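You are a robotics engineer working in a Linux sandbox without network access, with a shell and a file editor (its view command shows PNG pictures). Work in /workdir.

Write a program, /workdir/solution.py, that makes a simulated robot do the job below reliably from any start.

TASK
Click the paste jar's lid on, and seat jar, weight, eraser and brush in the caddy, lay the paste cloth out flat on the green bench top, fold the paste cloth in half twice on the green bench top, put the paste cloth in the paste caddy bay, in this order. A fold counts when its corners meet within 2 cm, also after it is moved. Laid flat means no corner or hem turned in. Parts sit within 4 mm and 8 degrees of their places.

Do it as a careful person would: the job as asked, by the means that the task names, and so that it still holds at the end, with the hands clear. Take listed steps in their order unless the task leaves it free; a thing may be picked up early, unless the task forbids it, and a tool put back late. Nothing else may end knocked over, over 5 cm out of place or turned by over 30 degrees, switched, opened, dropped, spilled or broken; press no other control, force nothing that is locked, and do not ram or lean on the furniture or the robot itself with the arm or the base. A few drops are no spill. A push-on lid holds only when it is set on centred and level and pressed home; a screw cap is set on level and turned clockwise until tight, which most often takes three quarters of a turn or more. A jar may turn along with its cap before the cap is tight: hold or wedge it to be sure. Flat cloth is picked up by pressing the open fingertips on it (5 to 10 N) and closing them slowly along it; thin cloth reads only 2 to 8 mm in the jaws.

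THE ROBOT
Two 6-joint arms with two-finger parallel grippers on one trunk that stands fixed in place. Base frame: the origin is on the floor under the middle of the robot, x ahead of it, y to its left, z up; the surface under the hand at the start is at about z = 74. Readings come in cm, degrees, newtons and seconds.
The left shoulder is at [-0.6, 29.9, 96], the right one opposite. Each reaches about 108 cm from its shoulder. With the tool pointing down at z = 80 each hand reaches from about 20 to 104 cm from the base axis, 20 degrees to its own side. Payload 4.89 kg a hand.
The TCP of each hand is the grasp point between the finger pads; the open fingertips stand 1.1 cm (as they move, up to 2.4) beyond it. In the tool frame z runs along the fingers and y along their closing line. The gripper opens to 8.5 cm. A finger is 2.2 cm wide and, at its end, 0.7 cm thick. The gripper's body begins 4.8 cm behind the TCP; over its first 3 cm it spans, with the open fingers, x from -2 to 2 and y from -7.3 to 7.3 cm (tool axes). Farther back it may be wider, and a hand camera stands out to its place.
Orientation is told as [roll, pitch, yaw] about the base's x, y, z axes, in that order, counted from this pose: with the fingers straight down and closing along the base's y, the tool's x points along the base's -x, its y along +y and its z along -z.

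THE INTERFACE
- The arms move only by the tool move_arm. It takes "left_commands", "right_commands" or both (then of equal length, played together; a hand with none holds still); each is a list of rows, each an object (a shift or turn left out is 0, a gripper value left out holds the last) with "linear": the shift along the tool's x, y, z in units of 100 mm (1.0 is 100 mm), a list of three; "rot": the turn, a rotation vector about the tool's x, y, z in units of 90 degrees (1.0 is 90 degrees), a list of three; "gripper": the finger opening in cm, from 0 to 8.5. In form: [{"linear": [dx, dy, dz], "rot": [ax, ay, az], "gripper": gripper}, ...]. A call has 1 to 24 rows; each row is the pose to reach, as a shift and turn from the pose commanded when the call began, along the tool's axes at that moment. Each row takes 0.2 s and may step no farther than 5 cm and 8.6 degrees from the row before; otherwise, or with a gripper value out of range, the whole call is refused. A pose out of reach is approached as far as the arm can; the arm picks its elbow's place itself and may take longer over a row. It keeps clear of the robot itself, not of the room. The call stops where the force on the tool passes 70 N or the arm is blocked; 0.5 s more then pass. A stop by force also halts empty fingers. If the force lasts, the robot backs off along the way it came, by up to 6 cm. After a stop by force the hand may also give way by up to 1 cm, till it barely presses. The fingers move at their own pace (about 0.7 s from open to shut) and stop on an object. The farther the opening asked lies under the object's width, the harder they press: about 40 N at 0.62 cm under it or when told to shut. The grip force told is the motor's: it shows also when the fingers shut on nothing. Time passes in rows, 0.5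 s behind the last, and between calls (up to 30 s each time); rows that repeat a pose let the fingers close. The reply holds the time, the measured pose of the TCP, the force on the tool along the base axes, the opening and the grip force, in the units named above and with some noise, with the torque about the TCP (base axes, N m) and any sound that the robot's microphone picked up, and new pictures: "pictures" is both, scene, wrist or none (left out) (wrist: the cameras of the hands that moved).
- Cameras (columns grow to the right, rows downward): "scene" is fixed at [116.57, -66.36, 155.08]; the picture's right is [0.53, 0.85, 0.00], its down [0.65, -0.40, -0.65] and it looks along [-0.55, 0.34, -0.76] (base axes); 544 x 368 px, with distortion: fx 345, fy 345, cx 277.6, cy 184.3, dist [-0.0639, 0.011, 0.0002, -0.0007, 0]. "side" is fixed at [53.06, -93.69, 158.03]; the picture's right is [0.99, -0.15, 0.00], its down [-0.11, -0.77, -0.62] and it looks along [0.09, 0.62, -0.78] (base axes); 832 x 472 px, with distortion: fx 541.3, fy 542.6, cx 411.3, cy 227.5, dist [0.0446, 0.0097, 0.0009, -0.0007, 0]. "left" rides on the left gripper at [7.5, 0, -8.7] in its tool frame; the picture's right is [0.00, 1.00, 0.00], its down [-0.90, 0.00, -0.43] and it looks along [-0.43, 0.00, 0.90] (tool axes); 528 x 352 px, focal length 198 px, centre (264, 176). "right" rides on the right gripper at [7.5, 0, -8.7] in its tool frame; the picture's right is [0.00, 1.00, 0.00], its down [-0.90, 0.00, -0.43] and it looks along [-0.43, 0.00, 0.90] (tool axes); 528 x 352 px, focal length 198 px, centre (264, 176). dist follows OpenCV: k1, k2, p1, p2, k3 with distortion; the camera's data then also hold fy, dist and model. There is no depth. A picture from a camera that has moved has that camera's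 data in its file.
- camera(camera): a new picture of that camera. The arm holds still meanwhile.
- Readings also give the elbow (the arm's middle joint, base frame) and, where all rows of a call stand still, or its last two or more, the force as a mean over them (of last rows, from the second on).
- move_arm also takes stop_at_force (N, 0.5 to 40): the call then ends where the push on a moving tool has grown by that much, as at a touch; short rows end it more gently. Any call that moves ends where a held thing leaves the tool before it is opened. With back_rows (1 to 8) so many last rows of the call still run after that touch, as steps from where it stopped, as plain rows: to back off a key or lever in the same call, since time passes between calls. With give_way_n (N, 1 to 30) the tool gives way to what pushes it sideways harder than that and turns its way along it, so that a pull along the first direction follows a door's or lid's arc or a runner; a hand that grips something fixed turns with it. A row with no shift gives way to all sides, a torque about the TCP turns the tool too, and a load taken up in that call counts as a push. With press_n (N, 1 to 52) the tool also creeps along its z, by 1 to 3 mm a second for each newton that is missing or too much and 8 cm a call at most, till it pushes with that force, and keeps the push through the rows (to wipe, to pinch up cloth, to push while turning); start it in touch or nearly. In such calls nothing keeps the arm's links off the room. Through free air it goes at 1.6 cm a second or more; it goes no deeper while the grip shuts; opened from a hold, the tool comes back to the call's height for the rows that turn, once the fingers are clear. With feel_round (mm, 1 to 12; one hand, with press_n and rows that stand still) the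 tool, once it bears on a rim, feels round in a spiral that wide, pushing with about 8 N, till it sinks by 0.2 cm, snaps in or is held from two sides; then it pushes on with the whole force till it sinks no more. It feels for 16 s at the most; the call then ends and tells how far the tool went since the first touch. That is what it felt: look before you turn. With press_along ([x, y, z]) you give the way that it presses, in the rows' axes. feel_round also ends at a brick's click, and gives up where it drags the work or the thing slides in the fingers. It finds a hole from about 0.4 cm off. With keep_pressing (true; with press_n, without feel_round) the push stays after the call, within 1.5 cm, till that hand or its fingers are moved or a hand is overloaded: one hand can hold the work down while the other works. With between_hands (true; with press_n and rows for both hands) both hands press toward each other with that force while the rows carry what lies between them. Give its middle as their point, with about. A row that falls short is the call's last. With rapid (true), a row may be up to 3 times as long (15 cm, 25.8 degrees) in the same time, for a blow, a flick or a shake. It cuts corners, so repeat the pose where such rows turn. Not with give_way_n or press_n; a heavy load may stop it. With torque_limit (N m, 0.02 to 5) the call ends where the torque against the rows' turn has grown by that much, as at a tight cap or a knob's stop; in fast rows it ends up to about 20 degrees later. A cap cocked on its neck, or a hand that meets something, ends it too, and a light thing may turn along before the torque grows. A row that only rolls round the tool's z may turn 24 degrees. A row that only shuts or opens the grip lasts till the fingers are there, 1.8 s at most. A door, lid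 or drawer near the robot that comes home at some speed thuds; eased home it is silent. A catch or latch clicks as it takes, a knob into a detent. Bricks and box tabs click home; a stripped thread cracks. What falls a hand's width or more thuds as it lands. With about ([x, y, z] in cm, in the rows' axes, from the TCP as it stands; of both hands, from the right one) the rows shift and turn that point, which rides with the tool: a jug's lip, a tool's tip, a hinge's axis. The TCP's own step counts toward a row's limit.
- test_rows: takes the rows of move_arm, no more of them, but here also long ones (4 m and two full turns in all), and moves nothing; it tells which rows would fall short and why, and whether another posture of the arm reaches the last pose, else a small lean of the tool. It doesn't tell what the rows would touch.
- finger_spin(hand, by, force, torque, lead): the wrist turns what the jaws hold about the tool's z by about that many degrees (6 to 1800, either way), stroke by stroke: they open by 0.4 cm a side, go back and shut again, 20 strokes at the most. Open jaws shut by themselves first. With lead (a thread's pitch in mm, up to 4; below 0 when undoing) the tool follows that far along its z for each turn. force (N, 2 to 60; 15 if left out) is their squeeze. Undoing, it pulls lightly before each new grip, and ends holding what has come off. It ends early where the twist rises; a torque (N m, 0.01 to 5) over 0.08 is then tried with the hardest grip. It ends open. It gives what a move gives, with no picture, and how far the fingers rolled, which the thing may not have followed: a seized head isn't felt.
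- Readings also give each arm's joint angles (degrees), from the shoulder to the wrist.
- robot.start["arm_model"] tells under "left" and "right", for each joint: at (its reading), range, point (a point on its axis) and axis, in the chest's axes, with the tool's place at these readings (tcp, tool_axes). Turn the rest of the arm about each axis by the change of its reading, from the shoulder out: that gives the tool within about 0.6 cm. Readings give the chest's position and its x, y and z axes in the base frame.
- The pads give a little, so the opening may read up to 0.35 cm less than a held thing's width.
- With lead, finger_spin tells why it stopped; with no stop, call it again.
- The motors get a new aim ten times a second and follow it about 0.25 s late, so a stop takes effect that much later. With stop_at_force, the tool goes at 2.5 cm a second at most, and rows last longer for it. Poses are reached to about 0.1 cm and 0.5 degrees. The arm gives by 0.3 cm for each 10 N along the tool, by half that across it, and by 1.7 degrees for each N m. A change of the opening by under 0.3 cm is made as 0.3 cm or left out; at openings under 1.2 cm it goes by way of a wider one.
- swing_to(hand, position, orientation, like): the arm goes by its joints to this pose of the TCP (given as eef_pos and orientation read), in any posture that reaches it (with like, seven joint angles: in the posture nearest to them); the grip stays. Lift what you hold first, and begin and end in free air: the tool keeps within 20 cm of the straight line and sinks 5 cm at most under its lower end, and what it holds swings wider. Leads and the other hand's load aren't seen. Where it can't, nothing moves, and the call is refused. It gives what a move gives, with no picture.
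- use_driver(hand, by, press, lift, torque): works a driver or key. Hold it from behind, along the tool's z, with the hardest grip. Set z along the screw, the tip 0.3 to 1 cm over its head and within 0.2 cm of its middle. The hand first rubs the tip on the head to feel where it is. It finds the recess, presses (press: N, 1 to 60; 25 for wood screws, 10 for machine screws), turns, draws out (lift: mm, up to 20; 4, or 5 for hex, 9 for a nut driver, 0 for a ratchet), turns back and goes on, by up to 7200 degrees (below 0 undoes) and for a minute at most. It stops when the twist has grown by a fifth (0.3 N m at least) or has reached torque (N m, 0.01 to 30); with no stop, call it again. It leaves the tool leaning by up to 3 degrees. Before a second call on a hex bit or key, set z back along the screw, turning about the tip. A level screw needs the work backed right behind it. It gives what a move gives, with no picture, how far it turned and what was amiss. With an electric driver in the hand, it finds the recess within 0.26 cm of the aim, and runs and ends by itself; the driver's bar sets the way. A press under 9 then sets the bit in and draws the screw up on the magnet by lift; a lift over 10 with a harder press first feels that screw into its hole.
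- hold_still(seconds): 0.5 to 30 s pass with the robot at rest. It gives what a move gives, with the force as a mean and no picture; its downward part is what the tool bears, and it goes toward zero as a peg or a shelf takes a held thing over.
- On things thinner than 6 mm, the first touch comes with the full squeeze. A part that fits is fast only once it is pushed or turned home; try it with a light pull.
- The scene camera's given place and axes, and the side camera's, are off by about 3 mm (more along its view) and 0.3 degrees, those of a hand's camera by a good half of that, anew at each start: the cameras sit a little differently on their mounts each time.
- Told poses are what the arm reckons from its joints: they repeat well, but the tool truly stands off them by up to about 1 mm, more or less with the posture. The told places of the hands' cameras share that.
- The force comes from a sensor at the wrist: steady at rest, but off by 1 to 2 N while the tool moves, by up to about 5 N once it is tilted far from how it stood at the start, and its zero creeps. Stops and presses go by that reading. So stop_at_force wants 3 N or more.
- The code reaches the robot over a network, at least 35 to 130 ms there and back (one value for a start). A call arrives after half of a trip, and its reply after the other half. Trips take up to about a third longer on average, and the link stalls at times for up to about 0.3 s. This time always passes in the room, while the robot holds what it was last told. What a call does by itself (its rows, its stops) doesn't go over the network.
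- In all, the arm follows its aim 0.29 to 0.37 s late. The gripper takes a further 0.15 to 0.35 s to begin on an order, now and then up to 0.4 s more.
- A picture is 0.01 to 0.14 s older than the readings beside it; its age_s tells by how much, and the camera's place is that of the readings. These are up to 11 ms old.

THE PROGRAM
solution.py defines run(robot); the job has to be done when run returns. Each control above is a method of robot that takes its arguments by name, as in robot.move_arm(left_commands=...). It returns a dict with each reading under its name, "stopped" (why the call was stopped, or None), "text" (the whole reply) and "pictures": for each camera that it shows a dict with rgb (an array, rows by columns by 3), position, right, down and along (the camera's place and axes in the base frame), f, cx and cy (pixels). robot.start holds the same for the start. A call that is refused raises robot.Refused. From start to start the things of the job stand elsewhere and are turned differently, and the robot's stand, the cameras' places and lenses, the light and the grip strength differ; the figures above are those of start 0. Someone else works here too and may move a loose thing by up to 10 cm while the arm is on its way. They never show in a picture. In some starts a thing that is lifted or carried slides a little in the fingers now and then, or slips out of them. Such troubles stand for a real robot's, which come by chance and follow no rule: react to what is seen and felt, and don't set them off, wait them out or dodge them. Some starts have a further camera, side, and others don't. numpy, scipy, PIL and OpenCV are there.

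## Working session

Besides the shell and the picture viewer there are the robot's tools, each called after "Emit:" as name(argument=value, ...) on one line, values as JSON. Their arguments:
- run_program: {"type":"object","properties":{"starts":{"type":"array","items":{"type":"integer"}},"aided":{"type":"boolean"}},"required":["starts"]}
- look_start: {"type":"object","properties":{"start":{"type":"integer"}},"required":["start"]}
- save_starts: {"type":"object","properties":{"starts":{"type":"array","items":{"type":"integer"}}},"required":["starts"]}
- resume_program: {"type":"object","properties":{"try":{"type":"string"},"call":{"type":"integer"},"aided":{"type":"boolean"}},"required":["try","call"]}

Start 0 reads:
time: 0.0
left_eef_pos: [56.1, -0.79, 100.2]
left_orientation: [-0.1, -0.1, 0.0]
left_contact_force: [0.0, 0.0, 0.0]
left_torque: [0.0, 0.0, 0.0]
left_grip_width: 8.51
left_gripper_force: 0.1
left_joint angles: [28.8, 23.2, 0.0, 82.6, 105.9, 90.0, 28.7]
left_elbow: [20.29, 33.32, 135.13]
right_eef_pos: [39.25, -44.49, 105.79]
right_orientation: [0.0, 0.0, 0.0]
right_contact_force: [0.0, 0.0, 0.0]
right_torque: [0.0, 0.0, 0.0]
right_grip_width: 8.51
right_gripper_force: 0.0
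right_joint angles: [-28.0, -25.7, 0.0, 122.0, 96.3, 90.0, -28.0]
right_elbow: [-9.91, -32.7, 134.3]
chest position: [0.01, -0.0, 95.99]
chest axes: [[1.0, 0.0, 0.0], [0.0, 1.0, 0.0], [0.0, 0.0, 1.0]]
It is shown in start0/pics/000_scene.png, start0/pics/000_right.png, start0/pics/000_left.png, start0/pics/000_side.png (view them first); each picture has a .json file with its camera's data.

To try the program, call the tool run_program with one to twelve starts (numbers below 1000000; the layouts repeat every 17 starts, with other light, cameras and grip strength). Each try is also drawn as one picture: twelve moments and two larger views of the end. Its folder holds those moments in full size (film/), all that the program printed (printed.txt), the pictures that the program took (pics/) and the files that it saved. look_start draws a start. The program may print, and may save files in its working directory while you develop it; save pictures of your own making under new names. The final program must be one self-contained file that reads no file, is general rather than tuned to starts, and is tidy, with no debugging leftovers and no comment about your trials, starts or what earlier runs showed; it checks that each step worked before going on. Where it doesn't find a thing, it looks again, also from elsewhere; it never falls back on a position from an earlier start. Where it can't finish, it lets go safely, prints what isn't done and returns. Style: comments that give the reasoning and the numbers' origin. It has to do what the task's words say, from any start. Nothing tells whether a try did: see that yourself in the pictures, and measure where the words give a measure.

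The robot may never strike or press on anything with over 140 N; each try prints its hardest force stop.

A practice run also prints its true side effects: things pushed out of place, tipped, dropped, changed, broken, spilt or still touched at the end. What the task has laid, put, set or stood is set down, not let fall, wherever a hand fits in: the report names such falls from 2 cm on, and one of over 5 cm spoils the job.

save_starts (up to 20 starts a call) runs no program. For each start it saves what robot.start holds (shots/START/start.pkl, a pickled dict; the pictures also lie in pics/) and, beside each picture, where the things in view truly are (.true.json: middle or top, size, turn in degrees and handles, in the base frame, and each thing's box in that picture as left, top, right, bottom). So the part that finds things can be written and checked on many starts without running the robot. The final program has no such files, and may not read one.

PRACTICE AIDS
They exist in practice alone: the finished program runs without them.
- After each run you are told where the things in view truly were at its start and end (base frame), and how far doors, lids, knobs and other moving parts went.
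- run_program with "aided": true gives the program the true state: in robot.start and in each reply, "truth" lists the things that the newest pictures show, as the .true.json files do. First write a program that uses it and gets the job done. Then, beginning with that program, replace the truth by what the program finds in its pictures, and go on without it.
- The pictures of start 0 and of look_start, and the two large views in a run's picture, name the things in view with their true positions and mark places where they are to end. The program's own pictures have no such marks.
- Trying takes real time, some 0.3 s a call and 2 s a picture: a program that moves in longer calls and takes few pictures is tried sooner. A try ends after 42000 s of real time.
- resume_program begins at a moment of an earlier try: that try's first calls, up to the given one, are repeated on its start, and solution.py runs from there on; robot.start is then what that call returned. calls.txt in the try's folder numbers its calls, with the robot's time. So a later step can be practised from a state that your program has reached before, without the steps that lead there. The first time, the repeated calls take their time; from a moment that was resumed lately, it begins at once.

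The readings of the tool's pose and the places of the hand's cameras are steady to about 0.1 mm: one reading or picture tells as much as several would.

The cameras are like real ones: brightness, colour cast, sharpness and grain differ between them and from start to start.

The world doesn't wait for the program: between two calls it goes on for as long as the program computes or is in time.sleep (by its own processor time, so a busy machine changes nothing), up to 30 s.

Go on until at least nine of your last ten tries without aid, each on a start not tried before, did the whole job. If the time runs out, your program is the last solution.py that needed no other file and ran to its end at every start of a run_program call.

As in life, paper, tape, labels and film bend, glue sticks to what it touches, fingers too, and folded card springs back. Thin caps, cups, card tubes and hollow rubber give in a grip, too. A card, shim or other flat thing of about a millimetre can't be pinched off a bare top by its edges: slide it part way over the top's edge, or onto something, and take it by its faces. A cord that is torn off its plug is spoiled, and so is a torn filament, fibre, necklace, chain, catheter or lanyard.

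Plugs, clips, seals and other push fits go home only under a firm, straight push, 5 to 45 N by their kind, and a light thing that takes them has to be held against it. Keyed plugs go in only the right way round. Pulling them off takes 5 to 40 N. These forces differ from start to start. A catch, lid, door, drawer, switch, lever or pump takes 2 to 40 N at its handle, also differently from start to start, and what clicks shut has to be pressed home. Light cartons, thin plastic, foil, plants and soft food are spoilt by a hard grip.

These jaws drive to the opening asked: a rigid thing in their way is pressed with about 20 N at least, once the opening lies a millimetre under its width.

```bash
cd /workdir; ls -laR . | head -50; cat start0/pics/*.json; nproc; free -g; python3 -c "import sys,cv2,scipy,numpy;print(sys.version,cv2.__version__,scipy.__version__,numpy.__version__)"; pip list 2>/dev/null
```

```text
.:
total 16
drwxr-xr-x  4 agent agent 4096 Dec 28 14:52 .
drwxr-xr-x 22 root  root  4096 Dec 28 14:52 ..
drwxr-xr-x  2 agent agent 4096 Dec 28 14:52 pics
drwxr-xr-x  3 agent agent 4096 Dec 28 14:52 start0

./pics:
total 8
drwxr-xr-x 2 agent agent 4096 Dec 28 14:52 .
drwxr-xr-x 4 agent agent 4096 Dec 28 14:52 ..

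./start0:
total 12
drwxr-xr-x 3 agent agent 4096 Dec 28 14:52 .
drwxr-xr-x 4 agent agent 4096 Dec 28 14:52 ..
drwxr-xr-x 2 agent agent 4096 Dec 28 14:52 pics

./start0/pics:
total 1468
drwxr-xr-x 2 agent agent   4096 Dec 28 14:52 .
drwxr-xr-x 3 agent agent   4096 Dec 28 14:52 ..
-rw-r--r-- 1 agent agent    193 Jan  1  1970 000_left.json
-rw-r--r-- 1 agent agent 272673 Jan  1  1970 000_left.png
-rw-r--r-- 1 agent agent    195 Jan  1  1970 000_right.json
-rw-r--r-- 1 agent agent 267391 Jan  1  1970 000_right.png
-rw-r--r-- 1 agent agent    274 Jan  1  1970 000_scene.json
-rw-r--r-- 1 agent agent 283186 Jan  1  1970 000_scene.png
-rw-r--r-- 1 agent agent    275 Jan  1  1970 000_side.json
-rw-r--r-- 1 agent agent 645929 Jan  1  1970 000_side.png
{"position": [48.57, -0.77, 108.9], "right": [0.001, 1.0, -0.0011], "down": [0.9028, -0.0005, 0.4301], "along": [0.4301, -0.0014, -0.9028], "f": 197.7, "cx": 264.0, "cy": 176.0, "age_s": 0.051}{"position": [31.76, -44.47, 114.47], "right": [0.0005, 1.0, 0.0001], "down": [0.9034, -0.0004, 0.4289], "along": [0.4289, -0.0001, -0.9034], "f": 197.7, "cx": 264.0, "cy": 176.0, "age_s": 0.046}{"position": [116.57, -66.36, 155.08], "right": [0.5258, 0.8506, 0.0], "down": [0.6472, -0.4001, -0.6489], "along": [-0.552, 0.3412, -0.7609], "f": 345.0, "cx": 277.6, "cy": 184.3, "fy": 345.0, "dist": [-0.0639, 0.011, 0.0002, -0.0007, 0], "model": "radial", "age_s": 0.031}{"position": [53.06, -93.69, 158.03], "right": [0.9892, -0.1465, 0.0], "down": [-0.1146, -0.7742, -0.6225], "along": [0.0912, 0.6158, -0.7826], "f": 541.3, "cx": 411.3, "cy": 227.5, "fy": 542.6, "dist": [0.0446, 0.0097, 0.0009, -0.0007, 0], "model": "radial", "age_s": 0.042}2
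               total        used        free      shared  buff/cache   available
Mem:               3           0           3           0           0           3
Swap:              0           0           0
3.13.15 (main, Aug  5 2026, 12:25:43) [GCC 15.3.0] 4.12.0 1.16.1 2.3.5
```

View /workdir/start0/pics/000_scene.png

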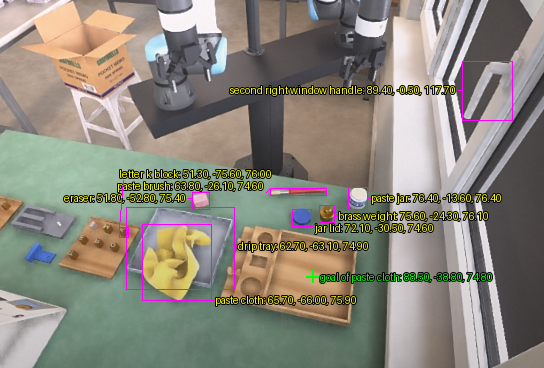

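View /workdir/start0/pics/000_side.png

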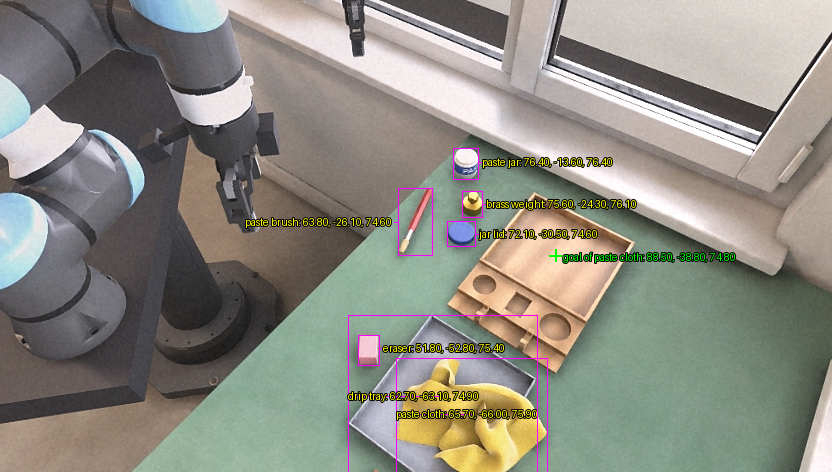

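View /workdir/start0/pics/000_left.png

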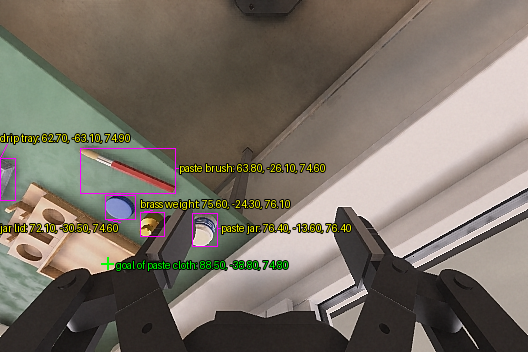

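View /workdir/start0/pics/000_right.png

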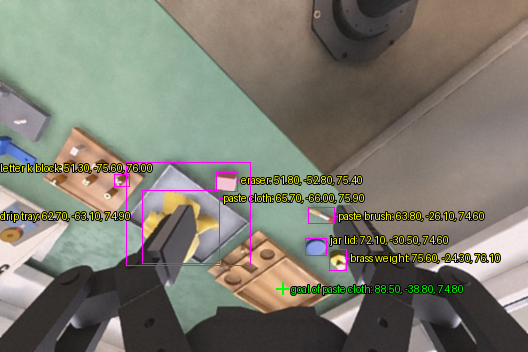

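Emit:
save_starts(starts=[0,1,2,3,4,5,6,7,8,9,10,11,12,13,14,15,16])

```text
shots/0: start.pkl, pics/000_scene.true.json, pics/000_right.true.json, pics/000_left.true.json, pics/000_side.true.json
shots/1: start.pkl, pics/000_scene.true.json, pics/000_right.true.json, pics/000_left.true.json, pics/000_side.true.json
shots/2: start.pkl, pics/000_scene.true.json, pics/000_right.true.json, pics/000_left.true.json, pics/000_side.true.json
shots/3: start.pkl, pics/000_scene.true.json, pics/000_right.true.json, pics/000_left.true.json, pics/000_side.true.json
shots/4: start.pkl, pics/000_scene.true.json, pics/000_right.true.json, pics/000_left.true.json, pics/000_side.true.json
shots/5: start.pkl, pics/000_scene.true.json, pics/000_right.true.json, pics/000_left.true.json, pics/000_side.true.json
shots/6: start.pkl, pics/000_scene.true.json, pics/000_right.true.json, pics/000_left.true.json, pics/000_side.true.json
shots/7: start.pkl, pics/000_scene.true.json, pics/000_right.true.json, pics/000_left.true.json, pics/000_side.true.json
shots/8: start.pkl, pics/000_scene.true.json, pics/000_right.true.json, pics/000_left.true.json, pics/000_side.true.json
shots/9: start.pkl, pics/000_scene.true.json, pics/000_right.true.json, pics/000_left.true.json, pics/000_side.true.json
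shots/10: start.pkl, pics/000_scene.true.json, pics/000_right.true.json, pics/000_left.true.json, pics/000_side.true.json
shots/11: start.pkl, pics/000_scene.true.json, pics/000_right.true.json, pics/000_left.true.json, pics/000_side.true.json
shots/12: start.pkl, pics/000_scene.true.json, pics/000_right.true.json, pics/000_left.true.json, pics/000_side.true.json
shots/13: start.pkl, pics/000_scene.true.json, pics/000_right.true.json, pics/000_left.true.json, pics/000_side.true.json
shots/14: start.pkl, pics/000_scene.true.json, pics/000_right.true.json, pics/000_left.true.json, pics/000_side.true.json
shots/15: start.pkl, pics/000_scene.true.json, pics/000_right.true.json, pics/000_left.true.json, pics/000_side.true.json
shots/16: start.pkl, pics/000_scene.true.json, pics/000_right.true.json, pics/000_left.true.json, pics/000_side.true.json
```

```bash
cd /workdir; ls -R shots/0 shots/1; cat shots/0/pics/000_scene.true.json; echo; cat shots/0/pics/000_side.true.json; python3 -c "
import pickle
s=pickle.load(open('shots/0/start.pkl','rb'))
for k,v in s.items():
    if k=='pictures':
        for c,p in v.items(): print(c,{a:(b if a!='rgb' else b.shape) for a,b in p.items()})
    else: print(k,':',v)
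"
```

```text
shots/0:
pics
start.pkl

shots/0/pics:
000_left.json
000_left.png
000_left.true.json
000_right.json
000_right.png
000_right.true.json
000_scene.json
000_scene.png
000_scene.true.json
000_side.json
000_side.png
000_side.true.json

shots/1:
pics
start.pkl

shots/1/pics:
000_left.json
000_left.png
000_left.true.json
000_right.json
000_right.png
000_right.true.json
000_scene.json
000_scene.png
000_scene.true.json
000_side.json
000_side.png
000_side.true.json
{"time_s": 0.0, "things": [{"name": "paste jar", "centre": [76.4, -13.6, 76.4], "size": [5.0, 5.0, 4.8], "yaw": 132.0, "tilt": 0, "foot_top_z": [74.0, 78.8], "box": [348, 187, 367, 209]}, {"name": "brass weight", "centre": [75.6, -24.3, 76.1], "size": [4.0, 4.0, 4.3], "yaw": -46.0, "tilt": 0, "foot_top_z": [74.0, 78.3], "box": [319, 205, 334, 222]}, {"name": "eraser", "centre": [51.8, -52.8, 75.4], "size": [4.0, 3.0, 2.8], "yaw": -99.0, "tilt": 0, "foot_top_z": [74.0, 76.8], "box": [192, 192, 209, 209]}, {"name": "paste brush", "centre": [63.8, -26.1, 74.6], "size": [1.5, 17.0, 1.3], "yaw": 152.0, "tilt": 0, "foot_top_z": [74.0, 75.3], "box": [270, 188, 326, 195]}, {"name": "jar lid", "centre": [72.1, -30.5, 74.6], "size": [5.2, 5.2, 1.2], "yaw": 140.0, "tilt": 0, "foot_top_z": [74.0, 75.2], "box": [292, 209, 311, 226]}, {"name": "paste cloth", "centre": [65.7, -66.0, 75.9], "corners": [[54.5, -67.3, 74.5], [67.4, -74.9, 75.6], [76.8, -70.0, 75.4], [65.2, -55.9, 74.5]], "top_z": 79.1, "own_corners": [[66.5, -56.8, 74.5], [54.5, -67.3, 74.5], [59.5, -71.2, 76.0], [73.5, -69.7, 74.1]], "lies_open": 0.38, "box": [142, 224, 211, 300]}, {"name": "green bench top", "top": [59.4, -79.2, 74.0], "size": [142.0, 78.0], "yaw": -135.0}, {"name": "paste caddy bay", "top": [88.5, -38.8, 74.8], "size": [19.6, 20.0], "yaw":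 -135.0}, {"name": "second right window handle", "centre": [89.4, -0.5, 117.7], "handles": [[88.9, -1.0, 113.8]], "moves": "turns", "axis": [-0.71, -0.71, 0.0], "pivot": [91.8, 1.9, 121.8], "now": 0.0, "shut_open": [0.0, 90.0], "box": [462, 61, 512, 120]}, {"name": "drip tray", "centre": [62.7, -63.1, 74.9], "size": [22.6, 20.0, 1.8], "yaw": -133.0, "tilt": 0, "foot_top_z": [74.0, 75.8], "box": [126, 207, 234, 289]}, {"name": "letter k block", "centre": [51.3, -75.6, 76.0], "size": [1.3, 1.7, 2.3], "yaw": -135.0, "tilt": 0, "foot_top_z": [74.8, 77.1], "box": [119, 227, 128, 237]}]}
{"time_s": 0.0, "things": [{"name": "paste jar", "centre": [76.4, -13.6, 76.4], "size": [5.0, 5.0, 4.8], "yaw": 132.0, "tilt": 0, "foot_top_z": [74.0, 78.8], "box": [453, 148, 478, 179]}, {"name": "brass weight", "centre": [75.6, -24.3, 76.1], "size": [4.0, 4.0, 4.3], "yaw": -46.0, "tilt": 0, "foot_top_z": [74.0, 78.3], "box": [462, 191, 482, 217]}, {"name": "eraser", "centre": [51.8, -52.8, 75.4], "size": [4.0, 3.0, 2.8], "yaw": -99.0, "tilt": 0, "foot_top_z": [74.0, 76.8], "box": [358, 335, 379, 365]}, {"name": "paste brush", "centre": [63.8, -26.1, 74.6], "size": [1.5, 17.0, 1.3], "yaw": 152.0, "tilt": 0, "foot_top_z": [74.0, 75.3], "box": [398, 188, 432, 255]}, {"name": "jar lid", "centre": [72.1, -30.5, 74.6], "size": [5.2, 5.2, 1.2], "yaw": 140.0, "tilt": 0, "foot_top_z": [74.0, 75.2], "box": [447, 221, 475, 246]}, {"name": "paste cloth", "centre": [65.7, -66.0, 75.9], "corners": [[54.5, -67.3, 74.5], [67.4, -74.9, 75.6], [76.8, -70.0, 75.4], [65.2, -55.9, 74.5]], "top_z": 79.1, "own_corners": [[66.5, -56.8, 74.5], [54.5, -67.3, 74.5], [59.5, -71.2, 76.0], [73.5, -69.7, 74.1]], "lies_open": 0.38, "box": [396, 358, 547, 473]}, {"name": "green bench top", "top": [59.4, -79.2, 74.0], "size":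 [142.0, 78.0], "yaw": -135.0}, {"name": "paste caddy bay", "top": [88.5, -38.8, 74.8], "size": [19.6, 20.0], "yaw": -135.0}, {"name": "second right window handle", "centre": [89.4, -0.5, 117.7], "handles": [[88.9, -1.0, 113.8]], "moves": "turns", "axis": [-0.71, -0.71, 0.0], "pivot": [91.8, 1.9, 121.8], "now": 0.0, "shut_open": [0.0, 90.0]}, {"name": "drip tray", "centre": [62.7, -63.1, 74.9], "size": [22.6, 20.0, 1.8], "yaw": -133.0, "tilt": 0, "foot_top_z": [74.0, 75.8], "box": [348, 315, 537, 473]}, {"name": "letter k block", "centre": [51.3, -75.6, 76.0], "size": [1.3, 1.7, 2.3], "yaw": -135.0, "tilt": 0, "foot_top_z": [74.8, 77.1]}]}stopped : None
text : time: 0.0
left_eef_pos: [56.1, -0.79, 100.2]
left_orientation: [-0.1, -0.1, 0.0]
left_contact_force: [0.0, 0.0, 0.0]
left_torque: [0.0, 0.0, 0.0]
left_grip_width: 8.51
left_gripper_force: 0.1
left_joint angles: [28.8, 23.2, 0.0, 82.6, 105.9, 90.0, 28.7]
left_elbow: [20.29, 33.32, 135.13]
right_eef_pos: [39.25, -44.49, 105.79]
right_orientation: [0.0, 0.0, 0.0]
right_contact_force: [0.0, 0.0, 0.0]
right_torque: [0.0, 0.0, 0.0]
right_grip_width: 8.51
right_gripper_force: 0.0
right_joint angles: [-28.0, -25.7, 0.0, 122.0, 96.3, 90.0, -28.0]
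right_elbow: [-9.91, -32.7, 134.3]
chest position: [0.01, -0.0, 95.99]
chest axes: [[1.0, 0.0, 0.0], [0.0, 1.0, 0.0], [0.0, 0.0, 1.0]]
time : 0.0
left_eef_pos : [56.1, -0.79, 100.2]
left_orientation : [-0.1, -0.1, 0.0]
left_contact_force : [0.0, 0.0, 0.0]
left_torque : [0.0, 0.0, 0.0]
left_grip_width : 8.51
left_gripper_force : 0.1
left_joint angles : [28.8, 23.2, 0.0, 82.6, 105.9, 90.0, 28.7]
left_elbow : [20.29, 33.32, 135.13]
right_eef_pos : [39.25, -44.49, 105.79]
right_orientation : [0.0, 0.0, 0.0]
right_contact_force : [0.0, 0.0, 0.0]
right_torque : [0.0, 0.0, 0.0]
right_grip_width : 8.51
right_gripper_force : 0.0
right_joint angles : [-28.0, -25.7, 0.0, 122.0, 96.3, 90.0, -28.0]
right_elbow : [-9.91, -32.7, 134.3]
chest position : [0.01, -0.0, 95.99]
chest axes : [[1.0, 0.0, 0.0], [0.0, 1.0, 0.0], [0.0, 0.0, 1.0]]
scene {'position': array([116.57, -66.36, 155.08]), 'right': array([0.5258, 0.8506, 0.    ]), 'down': array([ 0.6472, -0.4001, -0.6489]), 'along': array([-0.552 ,  0.3412, -0.7609]), 'f': 345.0, 'cx': 277.6, 'cy': 184.3, 'fy': 345.0, 'dist': array([-0.0639,  0.011 ,  0.0002, -0.0007,  0.    ]), 'model': 'radial', 'age_s': 0.031, 'rgb': (368, 544, 3)}
right {'position': array([ 31.76, -44.47, 114.47]), 'right': array([5.e-04, 1.e+00, 1.e-04]), 'down': array([ 9.034e-01, -4.000e-04,  4.289e-01]), 'along': array([ 4.289e-01, -1.000e-04, -9.034e-01]), 'f': 197.7, 'cx': 264.0, 'cy': 176.0, 'age_s': 0.046, 'rgb': (352, 528, 3)}
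left {'position': array([ 48.57,  -0.77, 108.9 ]), 'right': array([ 0.001 ,  1.    , -0.0011]), 'down': array([ 9.028e-01, -5.000e-04,  4.301e-01]), 'along': array([ 0.4301, -0.0014, -0.9028]), 'f': 197.7, 'cx': 264.0, 'cy': 176.0, 'age_s': 0.051, 'rgb': (352, 528, 3)}
side {'position': array([ 53.06, -93.69, 158.03]), 'right': array([ 0.9892, -0.1465,  0.    ]), 'down': array([-0.1146, -0.7742, -0.6225]), 'along': array([ 0.0912,  0.6158, -0.7826]), 'f': 541.3, 'cx': 411.3, 'cy': 227.5, 'fy': 542.6, 'dist': array([ 0.0446,  0.0097,  0.0009, -0.0007,  0.    ]), 'model': 'radial', 'age_s': 0.042, 'rgb': (472, 832, 3)}
arm_model : {'left': {'at': [28.77, 23.21, 0.0, 82.59, 105.89, 89.96, 28.72], 'range': [[-170.0, 170.0], [-95.0, 112.0], [0.0, 0.0], [2.0, 164.0], [-66.0, 273.0], [-170.0, 170.0], [-175.0, 175.0]], 'point': [[6.0, 42.0, 0.0], [-0.64, 29.9, 0.0], [-0.64, 29.9, 0.0], [20.35, 33.32, 39.06], [53.41, 15.17, 28.39], [47.3, 4.04, 28.39], [56.07, -0.79, 18.4]], 'axis': [[0.0, 0.0, -1.0], [0.4813, 0.8766, 0.0], [0.0, 0.0, 0.0], [0.4813, 0.8766, 0.0], [-0.4813, -0.8766, 0.0], [0.8766, -0.4813, 0.0016], [-0.0011, 0.0013, 1.0]], 'slides': [False, False, False, False, False, False, False], 'tcp': [56.09, -0.8, 4.2], 'tool_axes': [[-1.0, 0.0008, -0.0011], [0.0008, 1.0, -0.0013], [0.0011, -0.0013, -1.0]]}, 'right': {'at': [-27.96, -25.69, 0.0, 121.99, 96.28, 90.01, -27.96], 'range': [[-170.0, 170.0], [-95.0, 112.0], [0.0, 0.0], [2.0, 164.0], [-66.0, 273.0], [-170.0, 170.0], [-175.0, 175.0]], 'point': [[6.0, -42.0, 0.0], [12.47, -29.81, 0.0], [12.47, -29.81, 0.0], [-9.95, -32.74, 38.3], [24.47, -51.01, 34.0], [30.42, -39.8, 34.0], [39.25, -44.48, 23.99]], 'axis': [[0.0, 0.0, 1.0], [0.4689, 0.8832, 0.0], [0.0, 0.0, 0.0], [0.4689, 0.8832, 0.0], [-0.4689, -0.8832, 0.0], [-0.8832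, 0.4689, 0.0005], [-0.0005, 0.0001, -1.0]], 'slides': [False, False, False, False, False, False, False], 'tcp': [39.24, -44.48, 9.79], 'tool_axes': [[-1.0, 0.0, 0.0005], [0.0, 1.0, 0.0001], [-0.0005, 0.0001, -1.0]]}}
```

```bash
cd /workdir; mkdir -p dev; cat > dev/mont.py <<'E'
import cv2,numpy as np,sys,glob
def mont(files,out,cols,w=None,labels=None):
    ims=[]
    for i,f in enumerate(files):
        im=cv2.imread(f) if isinstance(f,str) else f
        if im is None: continue
        if w: im=cv2.resize(im,(w,int(im.shape[0]*w/im.shape[1])),interpolation=cv2.INTER_AREA if w<im.shape[1] else cv2.INTER_CUBIC)
        im=im.copy()
        lab=labels[i] if labels else (f[-28:] if isinstance(f,str) else '')
        cv2.putText(im,lab,(4,14),0,0.45,(0,0,0),3);cv2.putText(im,lab,(4,14),0,0.45,(255,255,255),1)
        ims.append(im)
    H=max(i.shape[0] for i in ims);W=max(i.shape[1] for i in ims)
    rows=(len(ims)+cols-1)//cols
    o=np.zeros((rows*H,cols*W,3),np.uint8)
    for k,i in enumerate(ims):
        o[k//cols*H:k//cols*H+i.shape[0],k%cols*W:k%cols*W+i.shape[1]]=i
    cv2.imwrite(out,o)
if __name__=='__main__':
    mont(sys.argv[4:],sys.argv[1],int(sys.argv[2]),int(sys.argv[3]) or None)
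E
python3 dev/mont.py dev/m1.png 3 0 shots/{0,1,2,3,4,5,6,7,8}/pics/000_scene.png
python3 dev/mont.py dev/m2.png 3 0 shots/{9,10,11,12,13,14,15,16}/pics/000_scene.png
python3 - <<'E'
import json,glob,pickle
for s in range(17):
    T={}
    for f in glob.glob(f'shots/{s}/pics/*.true.json'):
        for t in json.load(open(f))['things']: T[t['name']]=t
    st=pickle.load(open(f'shots/{s}/start.pkl','rb'))
    print('==',s,st['left_eef_pos'],st['right_eef_pos'],st['chest position'],st['pictures']['scene']['position'],st['pictures']['scene']['f'],st['pictures']['side']['position'])
    for n,t in T.items():
        if n in('paste jar','brass weight','eraser','paste brush','jar lid','paste cloth','green bench top','paste caddy bay','drip tray'):
            print('  ',n,t.get('centre',t.get('top')),t.get('size'),t.get('yaw'),t.get('lies_open',''))
    print('   others',[n for n in T if n not in('paste jar','brass weight','eraser','paste brush','jar lid','paste cloth','green bench top','paste caddy bay','drip tray')])
E
```

```text
== 0 [56.1, -0.79, 100.2] [39.25, -44.49, 105.79] [0.01, -0.0, 95.99] [116.57 -66.36 155.08] 345.0 [ 53.06 -93.69 158.03]
   paste jar [76.4, -13.6, 76.4] [5.0, 5.0, 4.8] 132.0 
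   brass weight [75.6, -24.3, 76.1] [4.0, 4.0, 4.3] -46.0 
   eraser [51.8, -52.8, 75.4] [4.0, 3.0, 2.8] -99.0 
   paste brush [63.8, -26.1, 74.6] [1.5, 17.0, 1.3] 152.0 
   jar lid [72.1, -30.5, 74.6] [5.2, 5.2, 1.2] 140.0 
   paste cloth [65.7, -66.0, 75.9] None None 0.38
   green bench top [59.4, -79.2, 74.0] [142.0, 78.0] -135.0 
   paste caddy bay [88.5, -38.8, 74.8] [19.6, 20.0] -135.0 
   drip tray [62.7, -63.1, 74.9] [22.6, 20.0, 1.8] -133.0 
   others ['second right window handle', 'letter k block']
== 1 [54.81, 48.5, 98.78] [55.91, -4.13, 105.76] [-0.0, 0.0, 96.0] [114.81  -7.84 161.31] 419.6 [115.54  55.78 161.31]
   paste jar [73.3, 22.2, 76.4] [5.0, 5.0, 4.8] -110.0 
   brass weight [73.2, 1.2, 76.1] [4.0, 4.0, 4.3] 59.0 
   eraser [66.6, 31.8, 75.4] [4.0, 3.0, 2.8] 1.0 
   paste brush [72.5, 45.3, 74.6] [1.5, 17.0, 1.3] 152.0 
   jar lid [69.0, 12.6, 74.6] [5.2, 5.2, 1.2] -31.0 
   paste cloth [92.9, 4.8, 76.0] None None 0.38
   green bench top [98.0, -9.0, 74.0] [142.0, 78.0] -90.0 
   paste caddy bay [90.0, 40.1, 74.8] [19.6, 20.0] -90.0 
   others ['second right window handle', 'paste caddy']
== 2 [53.6, 47.34, 99.55] [54.35, -13.76, 102.13] [0.01, -0.01, 96.01] [125.98 -32.89 144.85] 465.2 [ 73.03 -62.   140.57]
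   paste jar [70.4, 33.2, 76.4] [5.0, 5.0, 4.8] 74.0 
   brass weight [73.6, 20.4, 76.1] [4.0, 4.0, 4.3] -116.0 
   eraser [73.8, 8.6, 75.4] [4.0, 3.0, 2.8] -140.0 
   paste brush [61.3, 33.9, 74.6] [1.5, 17.0, 1.3] 166.0 
   jar lid [64.5, 14.3, 74.6] [5.2, 5.2, 1.2] -54.0 
   paste cloth [93.3, 5.0, 76.0] None None 0.42
   green bench top [98.0, -9.0, 74.0] [142.0, 78.0] -90.0 
   paste caddy bay [90.0, 40.1, 74.8] [19.6, 20.0] -90.0 
   others ['second right window handle', 'letter k block', 'letter m block', 'type spacer']
== 3 [65.43, 37.5, 108.31] [59.97, -16.65, 100.66] [-0.01, -0.01, 96.0] [136.92 -67.5  162.42] 470.8 [ 108.08 -115.83  190.28]
   paste jar [69.4, 43.6, 76.4] [5.0, 5.0, 4.8] 100.0 
   brass weight [69.9, -3.1, 76.1] [4.0, 4.0, 4.3] 171.0 
   eraser [72.0, 3.1, 75.4] [4.0, 3.0, 2.8] 69.0 
   paste brush [65.0, 25.6, 74.6] [1.5, 17.0, 1.3] 170.0 
   jar lid [71.8, 15.3, 74.6] [5.2, 5.2, 1.2] 179.0 
   paste cloth [93.0, 5.3, 76.0] None None 0.38
   green bench top [98.0, -9.0, 74.0] [142.0, 78.0] -90.0 
   paste caddy bay [90.0, 40.1, 74.8] [19.6, 20.0] -90.0 
   others ['second right window handle', 'letter m block', 'letter k block', 'type spacer', 'paste caddy', 'letter r block', 'letter o block', 'letter e block']
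== 4 [56.02, -0.46, 102.53] [41.33, -56.82, 98.05] [0.01, 0.01, 96.01] [112.   -74.12 161.44] 375.5 [ 43.56 -93.18 161.44]
   paste jar [83.3, -10.4, 76.4] [5.0, 5.0, 4.8] -155.0 
   brass weight [56.5, -38.2, 76.1] [4.0, 4.0, 4.3] 136.0 
   eraser [66.4, -36.8, 75.4] [4.0, 3.0, 2.8] 37.0 
   paste brush [72.5, -20.8, 74.6] [1.5, 17.0, 1.3] -45.0 
   jar lid [72.3, -29.7, 74.6] [5.2, 5.2, 1.2] 164.0 
   paste cloth [73.1, -58.6, 75.9] None None 0.38
   green bench top [66.5, -72.1, 74.0] [142.0, 78.0] -135.0 
   paste caddy bay [95.5, -31.7, 74.8] [19.6, 20.0] -135.0 
   drip tray [70.2, -55.1, 74.9] [22.6, 20.0, 1.8] -131.0 
   others ['letter m block', 'letter k block', 'type spacer', 'letter r block', 'letter o block', 'letter e block', 'type board']
== 5 [55.98, -2.94, 102.73] [33.87, -51.53, 100.22] [-0.0, -0.0, 96.01] [  75.01 -105.85  147.99] 445.1 [-6.0000e-02 -1.2804e+02  1.5320e+02]
   paste jar [82.8, -20.5, 76.4] [5.0, 5.0, 4.8] -27.0 
   brass weight [46.5, -51.9, 76.1] [4.0, 4.0, 4.3] -118.0 
   eraser [73.4, -31.2, 75.4] [4.0, 3.0, 2.8] 64.0 
   paste brush [53.0, -44.8, 74.6] [1.5, 17.0, 1.3] -109.0 
   jar lid [64.7, -33.3, 74.6] [5.2, 5.2, 1.2] 21.0 
   paste cloth [65.6, -65.4, 76.1] None None 0.35
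   green bench top [59.4, -79.2, 74.0] [142.0, 78.0] -135.0 
   paste caddy bay [88.5, -38.8, 74.8] [19.6, 20.0] -135.0 
   drip tray [64.8, -63.5, 74.9] [22.6, 20.0, 1.8] -139.0 
   others ['second right window handle', 'letter k block', 'letter m block', 'type spacer', 'letter o block', 'letter r block', 'type board']
== 6 [56.02, -2.43, 101.53] [42.56, -53.16, 104.76] [-0.01, 0.0, 96.0] [  39.76 -108.54  136.62] 470.8 [ 98.16 -96.09 149.51]
   paste jar [85.8, -12.2, 76.4] [5.0, 5.0, 4.8] 177.0 
   brass weight [74.4, -18.5, 76.1] [4.0, 4.0, 4.3] 173.0 
   eraser [61.8, -41.0, 75.4] [4.0, 3.0, 2.8] 98.0 
   paste brush [54.9, -33.0, 74.6] [1.5, 17.0, 1.3] -37.0 
   jar lid [68.5, -36.3, 74.6] [5.2, 5.2, 1.2] -97.0 
   paste cloth [69.3, -56.2, 75.6] None None 0.49
   paste caddy bay [95.5, -31.7, 74.8] [19.6, 20.0] -135.0 
   drip tray [72.9, -57.5, 74.9] [22.6, 20.0, 1.8] -135.0 
   others ['letter k block', 'letter m block', 'type spacer', 'letter o block', 'letter r block', 'letter e block', 'type board', 'letter t block']
== 7 [55.49, -8.0, 102.96] [45.29, -48.55, 102.31] [-0.01, -0.01, 96.0] [  86.62 -104.87  140.6 ] 470.8 [  10.95 -120.61  158.85]
   paste jar [85.5, -9.5, 76.4] [5.0, 5.0, 4.8] -24.0 
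   brass weight [73.1, -29.3, 76.1] [4.0, 4.0, 4.3] -139.0 
   eraser [59.8, -43.3, 75.4] [4.0, 3.0, 2.8] -147.0 
   paste brush [64.1, -25.0, 74.6] [1.5, 17.0, 1.3] -32.0 
   jar lid [68.6, -38.6, 74.6] [5.2, 5.2, 1.2] -93.0 
   paste cloth [73.7, -52.9, 75.7] None None 0.47
   green bench top [70.0, -68.6, 74.0] [142.0, 78.0] -135.0 
   paste caddy bay [99.1, -28.2, 74.8] [19.6, 20.0] -135.0 
   drip tray [75.8, -54.8, 74.9] [22.6, 20.0, 1.8] -139.0 
   others ['letter k block', 'letter m block', 'type spacer', 'letter o block', 'letter r block', 'letter e block', 'type board']
== 8 [56.04, -0.29, 101.84] [49.34, -52.49, 100.59] [0.0, -0.01, 96.0] [  76.51 -100.73  148.47] 470.8 [ 56.95  40.74 149.97]
   paste jar [87.0, -18.0, 76.4] [5.0, 5.0, 4.8] -37.0 
   brass weight [75.4, -17.1, 76.1] [4.0, 4.0, 4.3] 174.0 
   eraser [59.2, -37.0, 75.4] [4.0, 3.0, 2.8] -107.0 
   paste brush [63.8, -23.7, 74.6] [1.5, 17.0, 1.3] 113.0 
   jar lid [71.7, -29.1, 74.6] [5.2, 5.2, 1.2] 7.0 
   paste cloth [73.4, -58.8, 75.9] None None 0.39
   green bench top [66.5, -72.1, 74.0] [142.0, 78.0] -135.0 
   paste caddy bay [95.5, -31.7, 74.8] [19.6, 20.0] -135.0 
   drip tray [70.9, -56.0, 74.9] [22.6, 20.0, 1.8] -130.0 
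   others ['letter k block', 'letter m block', 'letter o block', 'type spacer', 'letter r block', 'type board', 'letter e block']
== 9 [56.01, -2.81, 102.9] [47.45, -64.28, 105.68] [0.01, -0.01, 96.01] [ 97.59 -80.07 164.7 ] 391.2 [-17.03 -56.84 137.28]
   paste jar [76.3, -28.4, 76.4] [5.0, 5.0, 4.8] -100.0 
   brass weight [72.1, -13.9, 76.1] [4.0, 4.0, 4.3] -80.0 
   eraser [61.6, -41.5, 75.4] [4.0, 3.0, 2.8] -149.0 
   paste brush [68.0, -26.6, 74.6] [1.5, 17.0, 1.3] -38.0 
   jar lid [50.8, -42.9, 74.6] [5.2, 5.2, 1.2] -5.0 
   paste cloth [69.2, -62.0, 76.1] None None 0.35
   green bench top [62.9, -75.7, 74.0] [142.0, 78.0] -135.0 
   paste caddy bay [92.0, -35.3, 74.8] [19.6, 20.0] -135.0 
   drip tray [66.2, -58.6, 74.9] [22.6, 20.0, 1.8] -139.0 
   others ['letter k block', 'letter m block', 'type spacer', 'letter o block', 'letter r block', 'letter e block', 'type board']
== 10 [48.81, 55.15, 106.39] [55.71, -6.01, 103.62] [0.01, -0.0, 95.99] [132.26  47.37 157.94] 353.3 [127.74 -43.6  182.39]
   paste jar [66.9, 55.5, 76.4] [5.0, 5.0, 4.8] 16.0 
   brass weight [72.8, 30.0, 76.1] [4.0, 4.0, 4.3] -96.0 
   eraser [63.0, 14.8, 75.4] [4.0, 3.0, 2.8] -52.0 
   paste brush [62.8, 39.8, 74.6] [1.5, 17.0, 1.3] -15.0 
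   jar lid [70.3, 42.2, 74.6] [5.2, 5.2, 1.2] -100.0 
   paste cloth [92.5, 15.0, 76.0] None None 0.37
   green bench top [98.0, 1.0, 74.0] [142.0, 78.0] -90.0 
   paste caddy bay [90.0, 50.1, 74.8] [19.6, 20.0] -90.0 
   others ['second right window handle', 'letter m block', 'letter k block', 'type spacer']
== 11 [61.01, 47.11, 104.89] [55.83, -4.85, 104.92] [0.01, 0.0, 95.98] [139.28  38.   154.19] 363.3 [ 87.14 -52.99 136.46]
   paste jar [78.1, 46.5, 76.4] [5.0, 5.0, 4.8] 8.0 
   brass weight [77.4, 13.6, 76.1] [4.0, 4.0, 4.3] -84.0 
   eraser [78.0, 54.3, 75.4] [4.0, 3.0, 2.8] 62.0 
   paste brush [72.6, 29.0, 74.6] [1.5, 17.0, 1.3] 178.0 
   jar lid [79.2, 28.6, 74.6] [5.2, 5.2, 1.2] -168.0 
   paste cloth [97.9, 9.7, 75.9] None None 0.37
   green bench top [103.0, -4.0, 74.0] [142.0, 78.0] -90.0 
   paste caddy bay [95.0, 45.1, 74.8] [19.6, 20.0] -90.0 
   others ['second right window handle']
== 12 [55.99, -0.99, 99.82] [50.53, -52.54, 106.29] [-0.03, -0.0, 96.0] [116.92 -42.75 161.37] 319.7 [ 74.5  -88.87 157.17]
   paste jar [51.1, -40.9, 76.4] [5.0, 5.0, 4.8] -26.0 
   brass weight [60.2, -32.2, 76.1] [4.0, 4.0, 4.3] 35.0 
   eraser [62.9, -41.2, 75.4] [4.0, 3.0, 2.8] 179.0 
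   paste brush [78.3, -19.6, 74.6] [1.5, 17.0, 1.3] -8.0 
   jar lid [72.9, -31.5, 74.6] [5.2, 5.2, 1.2] 154.0 
   paste cloth [65.8, -65.5, 75.9] None None 0.38
   green bench top [59.4, -79.2, 74.0] [142.0, 78.0] -135.0 
   paste caddy bay [88.5, -38.8, 74.8] [19.6, 20.0] -135.0 
   drip tray [62.6, -63.9, 74.9] [22.6, 20.0, 1.8] -133.0 
   others ['second right window handle', 'letter k block', 'letter m block', 'letter o block', 'letter r block', 'type spacer', 'type board']
== 13 [55.99, -3.05, 107.56] [36.93, -54.76, 99.41] [-0.02, -0.0, 96.0] [  69.45 -114.52  140.16] 470.8 [108.46 -71.72 165.8 ]
   paste jar [80.0, -23.2, 76.4] [5.0, 5.0, 4.8] 95.0 
   brass weight [85.5, -15.2, 76.1] [4.0, 4.0, 4.3] 151.0 
   eraser [62.9, -43.8, 75.4] [4.0, 3.0, 2.8] 127.0 
   paste brush [63.9, -27.1, 74.6] [1.5, 17.0, 1.3] -82.0 
   jar lid [53.7, -48.5, 74.6] [5.2, 5.2, 1.2] 41.0 
   paste cloth [73.3, -58.7, 75.9] None None 0.39
   green bench top [66.5, -72.1, 74.0] [142.0, 78.0] -135.0 
   paste caddy bay [95.5, -31.7, 74.8] [19.6, 20.0] -135.0 
   others ['letter m block', 'type spacer', 'letter k block', 'letter r block', 'letter e block', 'letter o block', 'type board', 'type chase']
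== 14 [64.4, -1.06, 100.6] [40.23, -46.6, 108.18] [0.02, 0.0, 96.02] [ 84.28 -85.9  157.81] 384.0 [  29.98 -105.1   183.99]
   paste jar [58.2, -46.9, 76.4] [5.0, 5.0, 4.8] -7.0 
   brass weight [62.4, -30.0, 76.1] [4.0, 4.0, 4.3] 18.0 
   eraser [66.0, -37.4, 75.4] [4.0, 3.0, 2.8] -73.0 
   paste brush [81.1, -20.5, 74.6] [1.5, 17.0, 1.3] 120.0 
   jar lid [71.3, -19.4, 74.6] [5.2, 5.2, 1.2] 39.0 
   paste cloth [64.8, -65.1, 76.0] None None 0.39
   green bench top [59.4, -79.2, 74.0] [142.0, 78.0] -135.0 
   paste caddy bay [88.5, -38.8, 74.8] [19.6, 20.0] -135.0 
   others ['second right window handle', 'letter k block']
== 15 [55.45, 42.88, 106.59] [55.85, -4.7, 105.94] [-0.01, -0.01, 96.0] [120.04 -72.15 161.89] 470.8 [133.49  28.58 156.13]
   paste jar [66.3, 44.8, 76.4] [5.0, 5.0, 4.8] -174.0 
   brass weight [78.0, 15.2, 76.1] [4.0, 4.0, 4.3] -62.0 
   eraser [71.7, -2.8, 75.4] [4.0, 3.0, 2.8] 136.0 
   paste brush [61.9, 27.6, 74.6] [1.5, 17.0, 1.3] -2.0 
   jar lid [69.9, 22.4, 74.6] [5.2, 5.2, 1.2] 123.0 
   paste cloth [91.8, 5.2, 75.8] None None 0.46
   green bench top [98.0, -9.0, 74.0] [142.0, 78.0] -90.0 
   paste caddy bay [90.0, 40.1, 74.8] [19.6, 20.0] -90.0 
   others ['second right window handle']
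== 16 [55.64, -6.61, 108.66] [39.37, -45.04, 99.66] [0.01, 0.01, 95.99] [ 80.44 -86.81 159.34] 385.6 [130.19 -39.54 156.55]
   paste jar [90.1, -8.5, 76.4] [5.0, 5.0, 4.8] -155.0 
   brass weight [58.4, -33.6, 76.1] [4.0, 4.0, 4.3] -109.0 
   eraser [82.1, -23.3, 75.4] [4.0, 3.0, 2.8] -100.0 
   paste brush [52.9, -46.3, 74.6] [1.5, 17.0, 1.3] -68.0 
   jar lid [66.1, -27.9, 74.6] [5.2, 5.2, 1.2] -102.0 
   paste cloth [73.7, -58.9, 75.8] None None 0.44
   green bench top [66.5, -72.1, 74.0] [142.0, 78.0] -135.0 
   paste caddy bay [95.5, -31.7, 74.8] [19.6, 20.0] -135.0 
   drip tray [68.9, -55.4, 74.9] [22.6, 20.0, 1.8] -133.0 
   others ['letter k block', 'letter m block', 'type spacer', 'letter o block', 'letter r block', 'type board', 'second right window handle']
```

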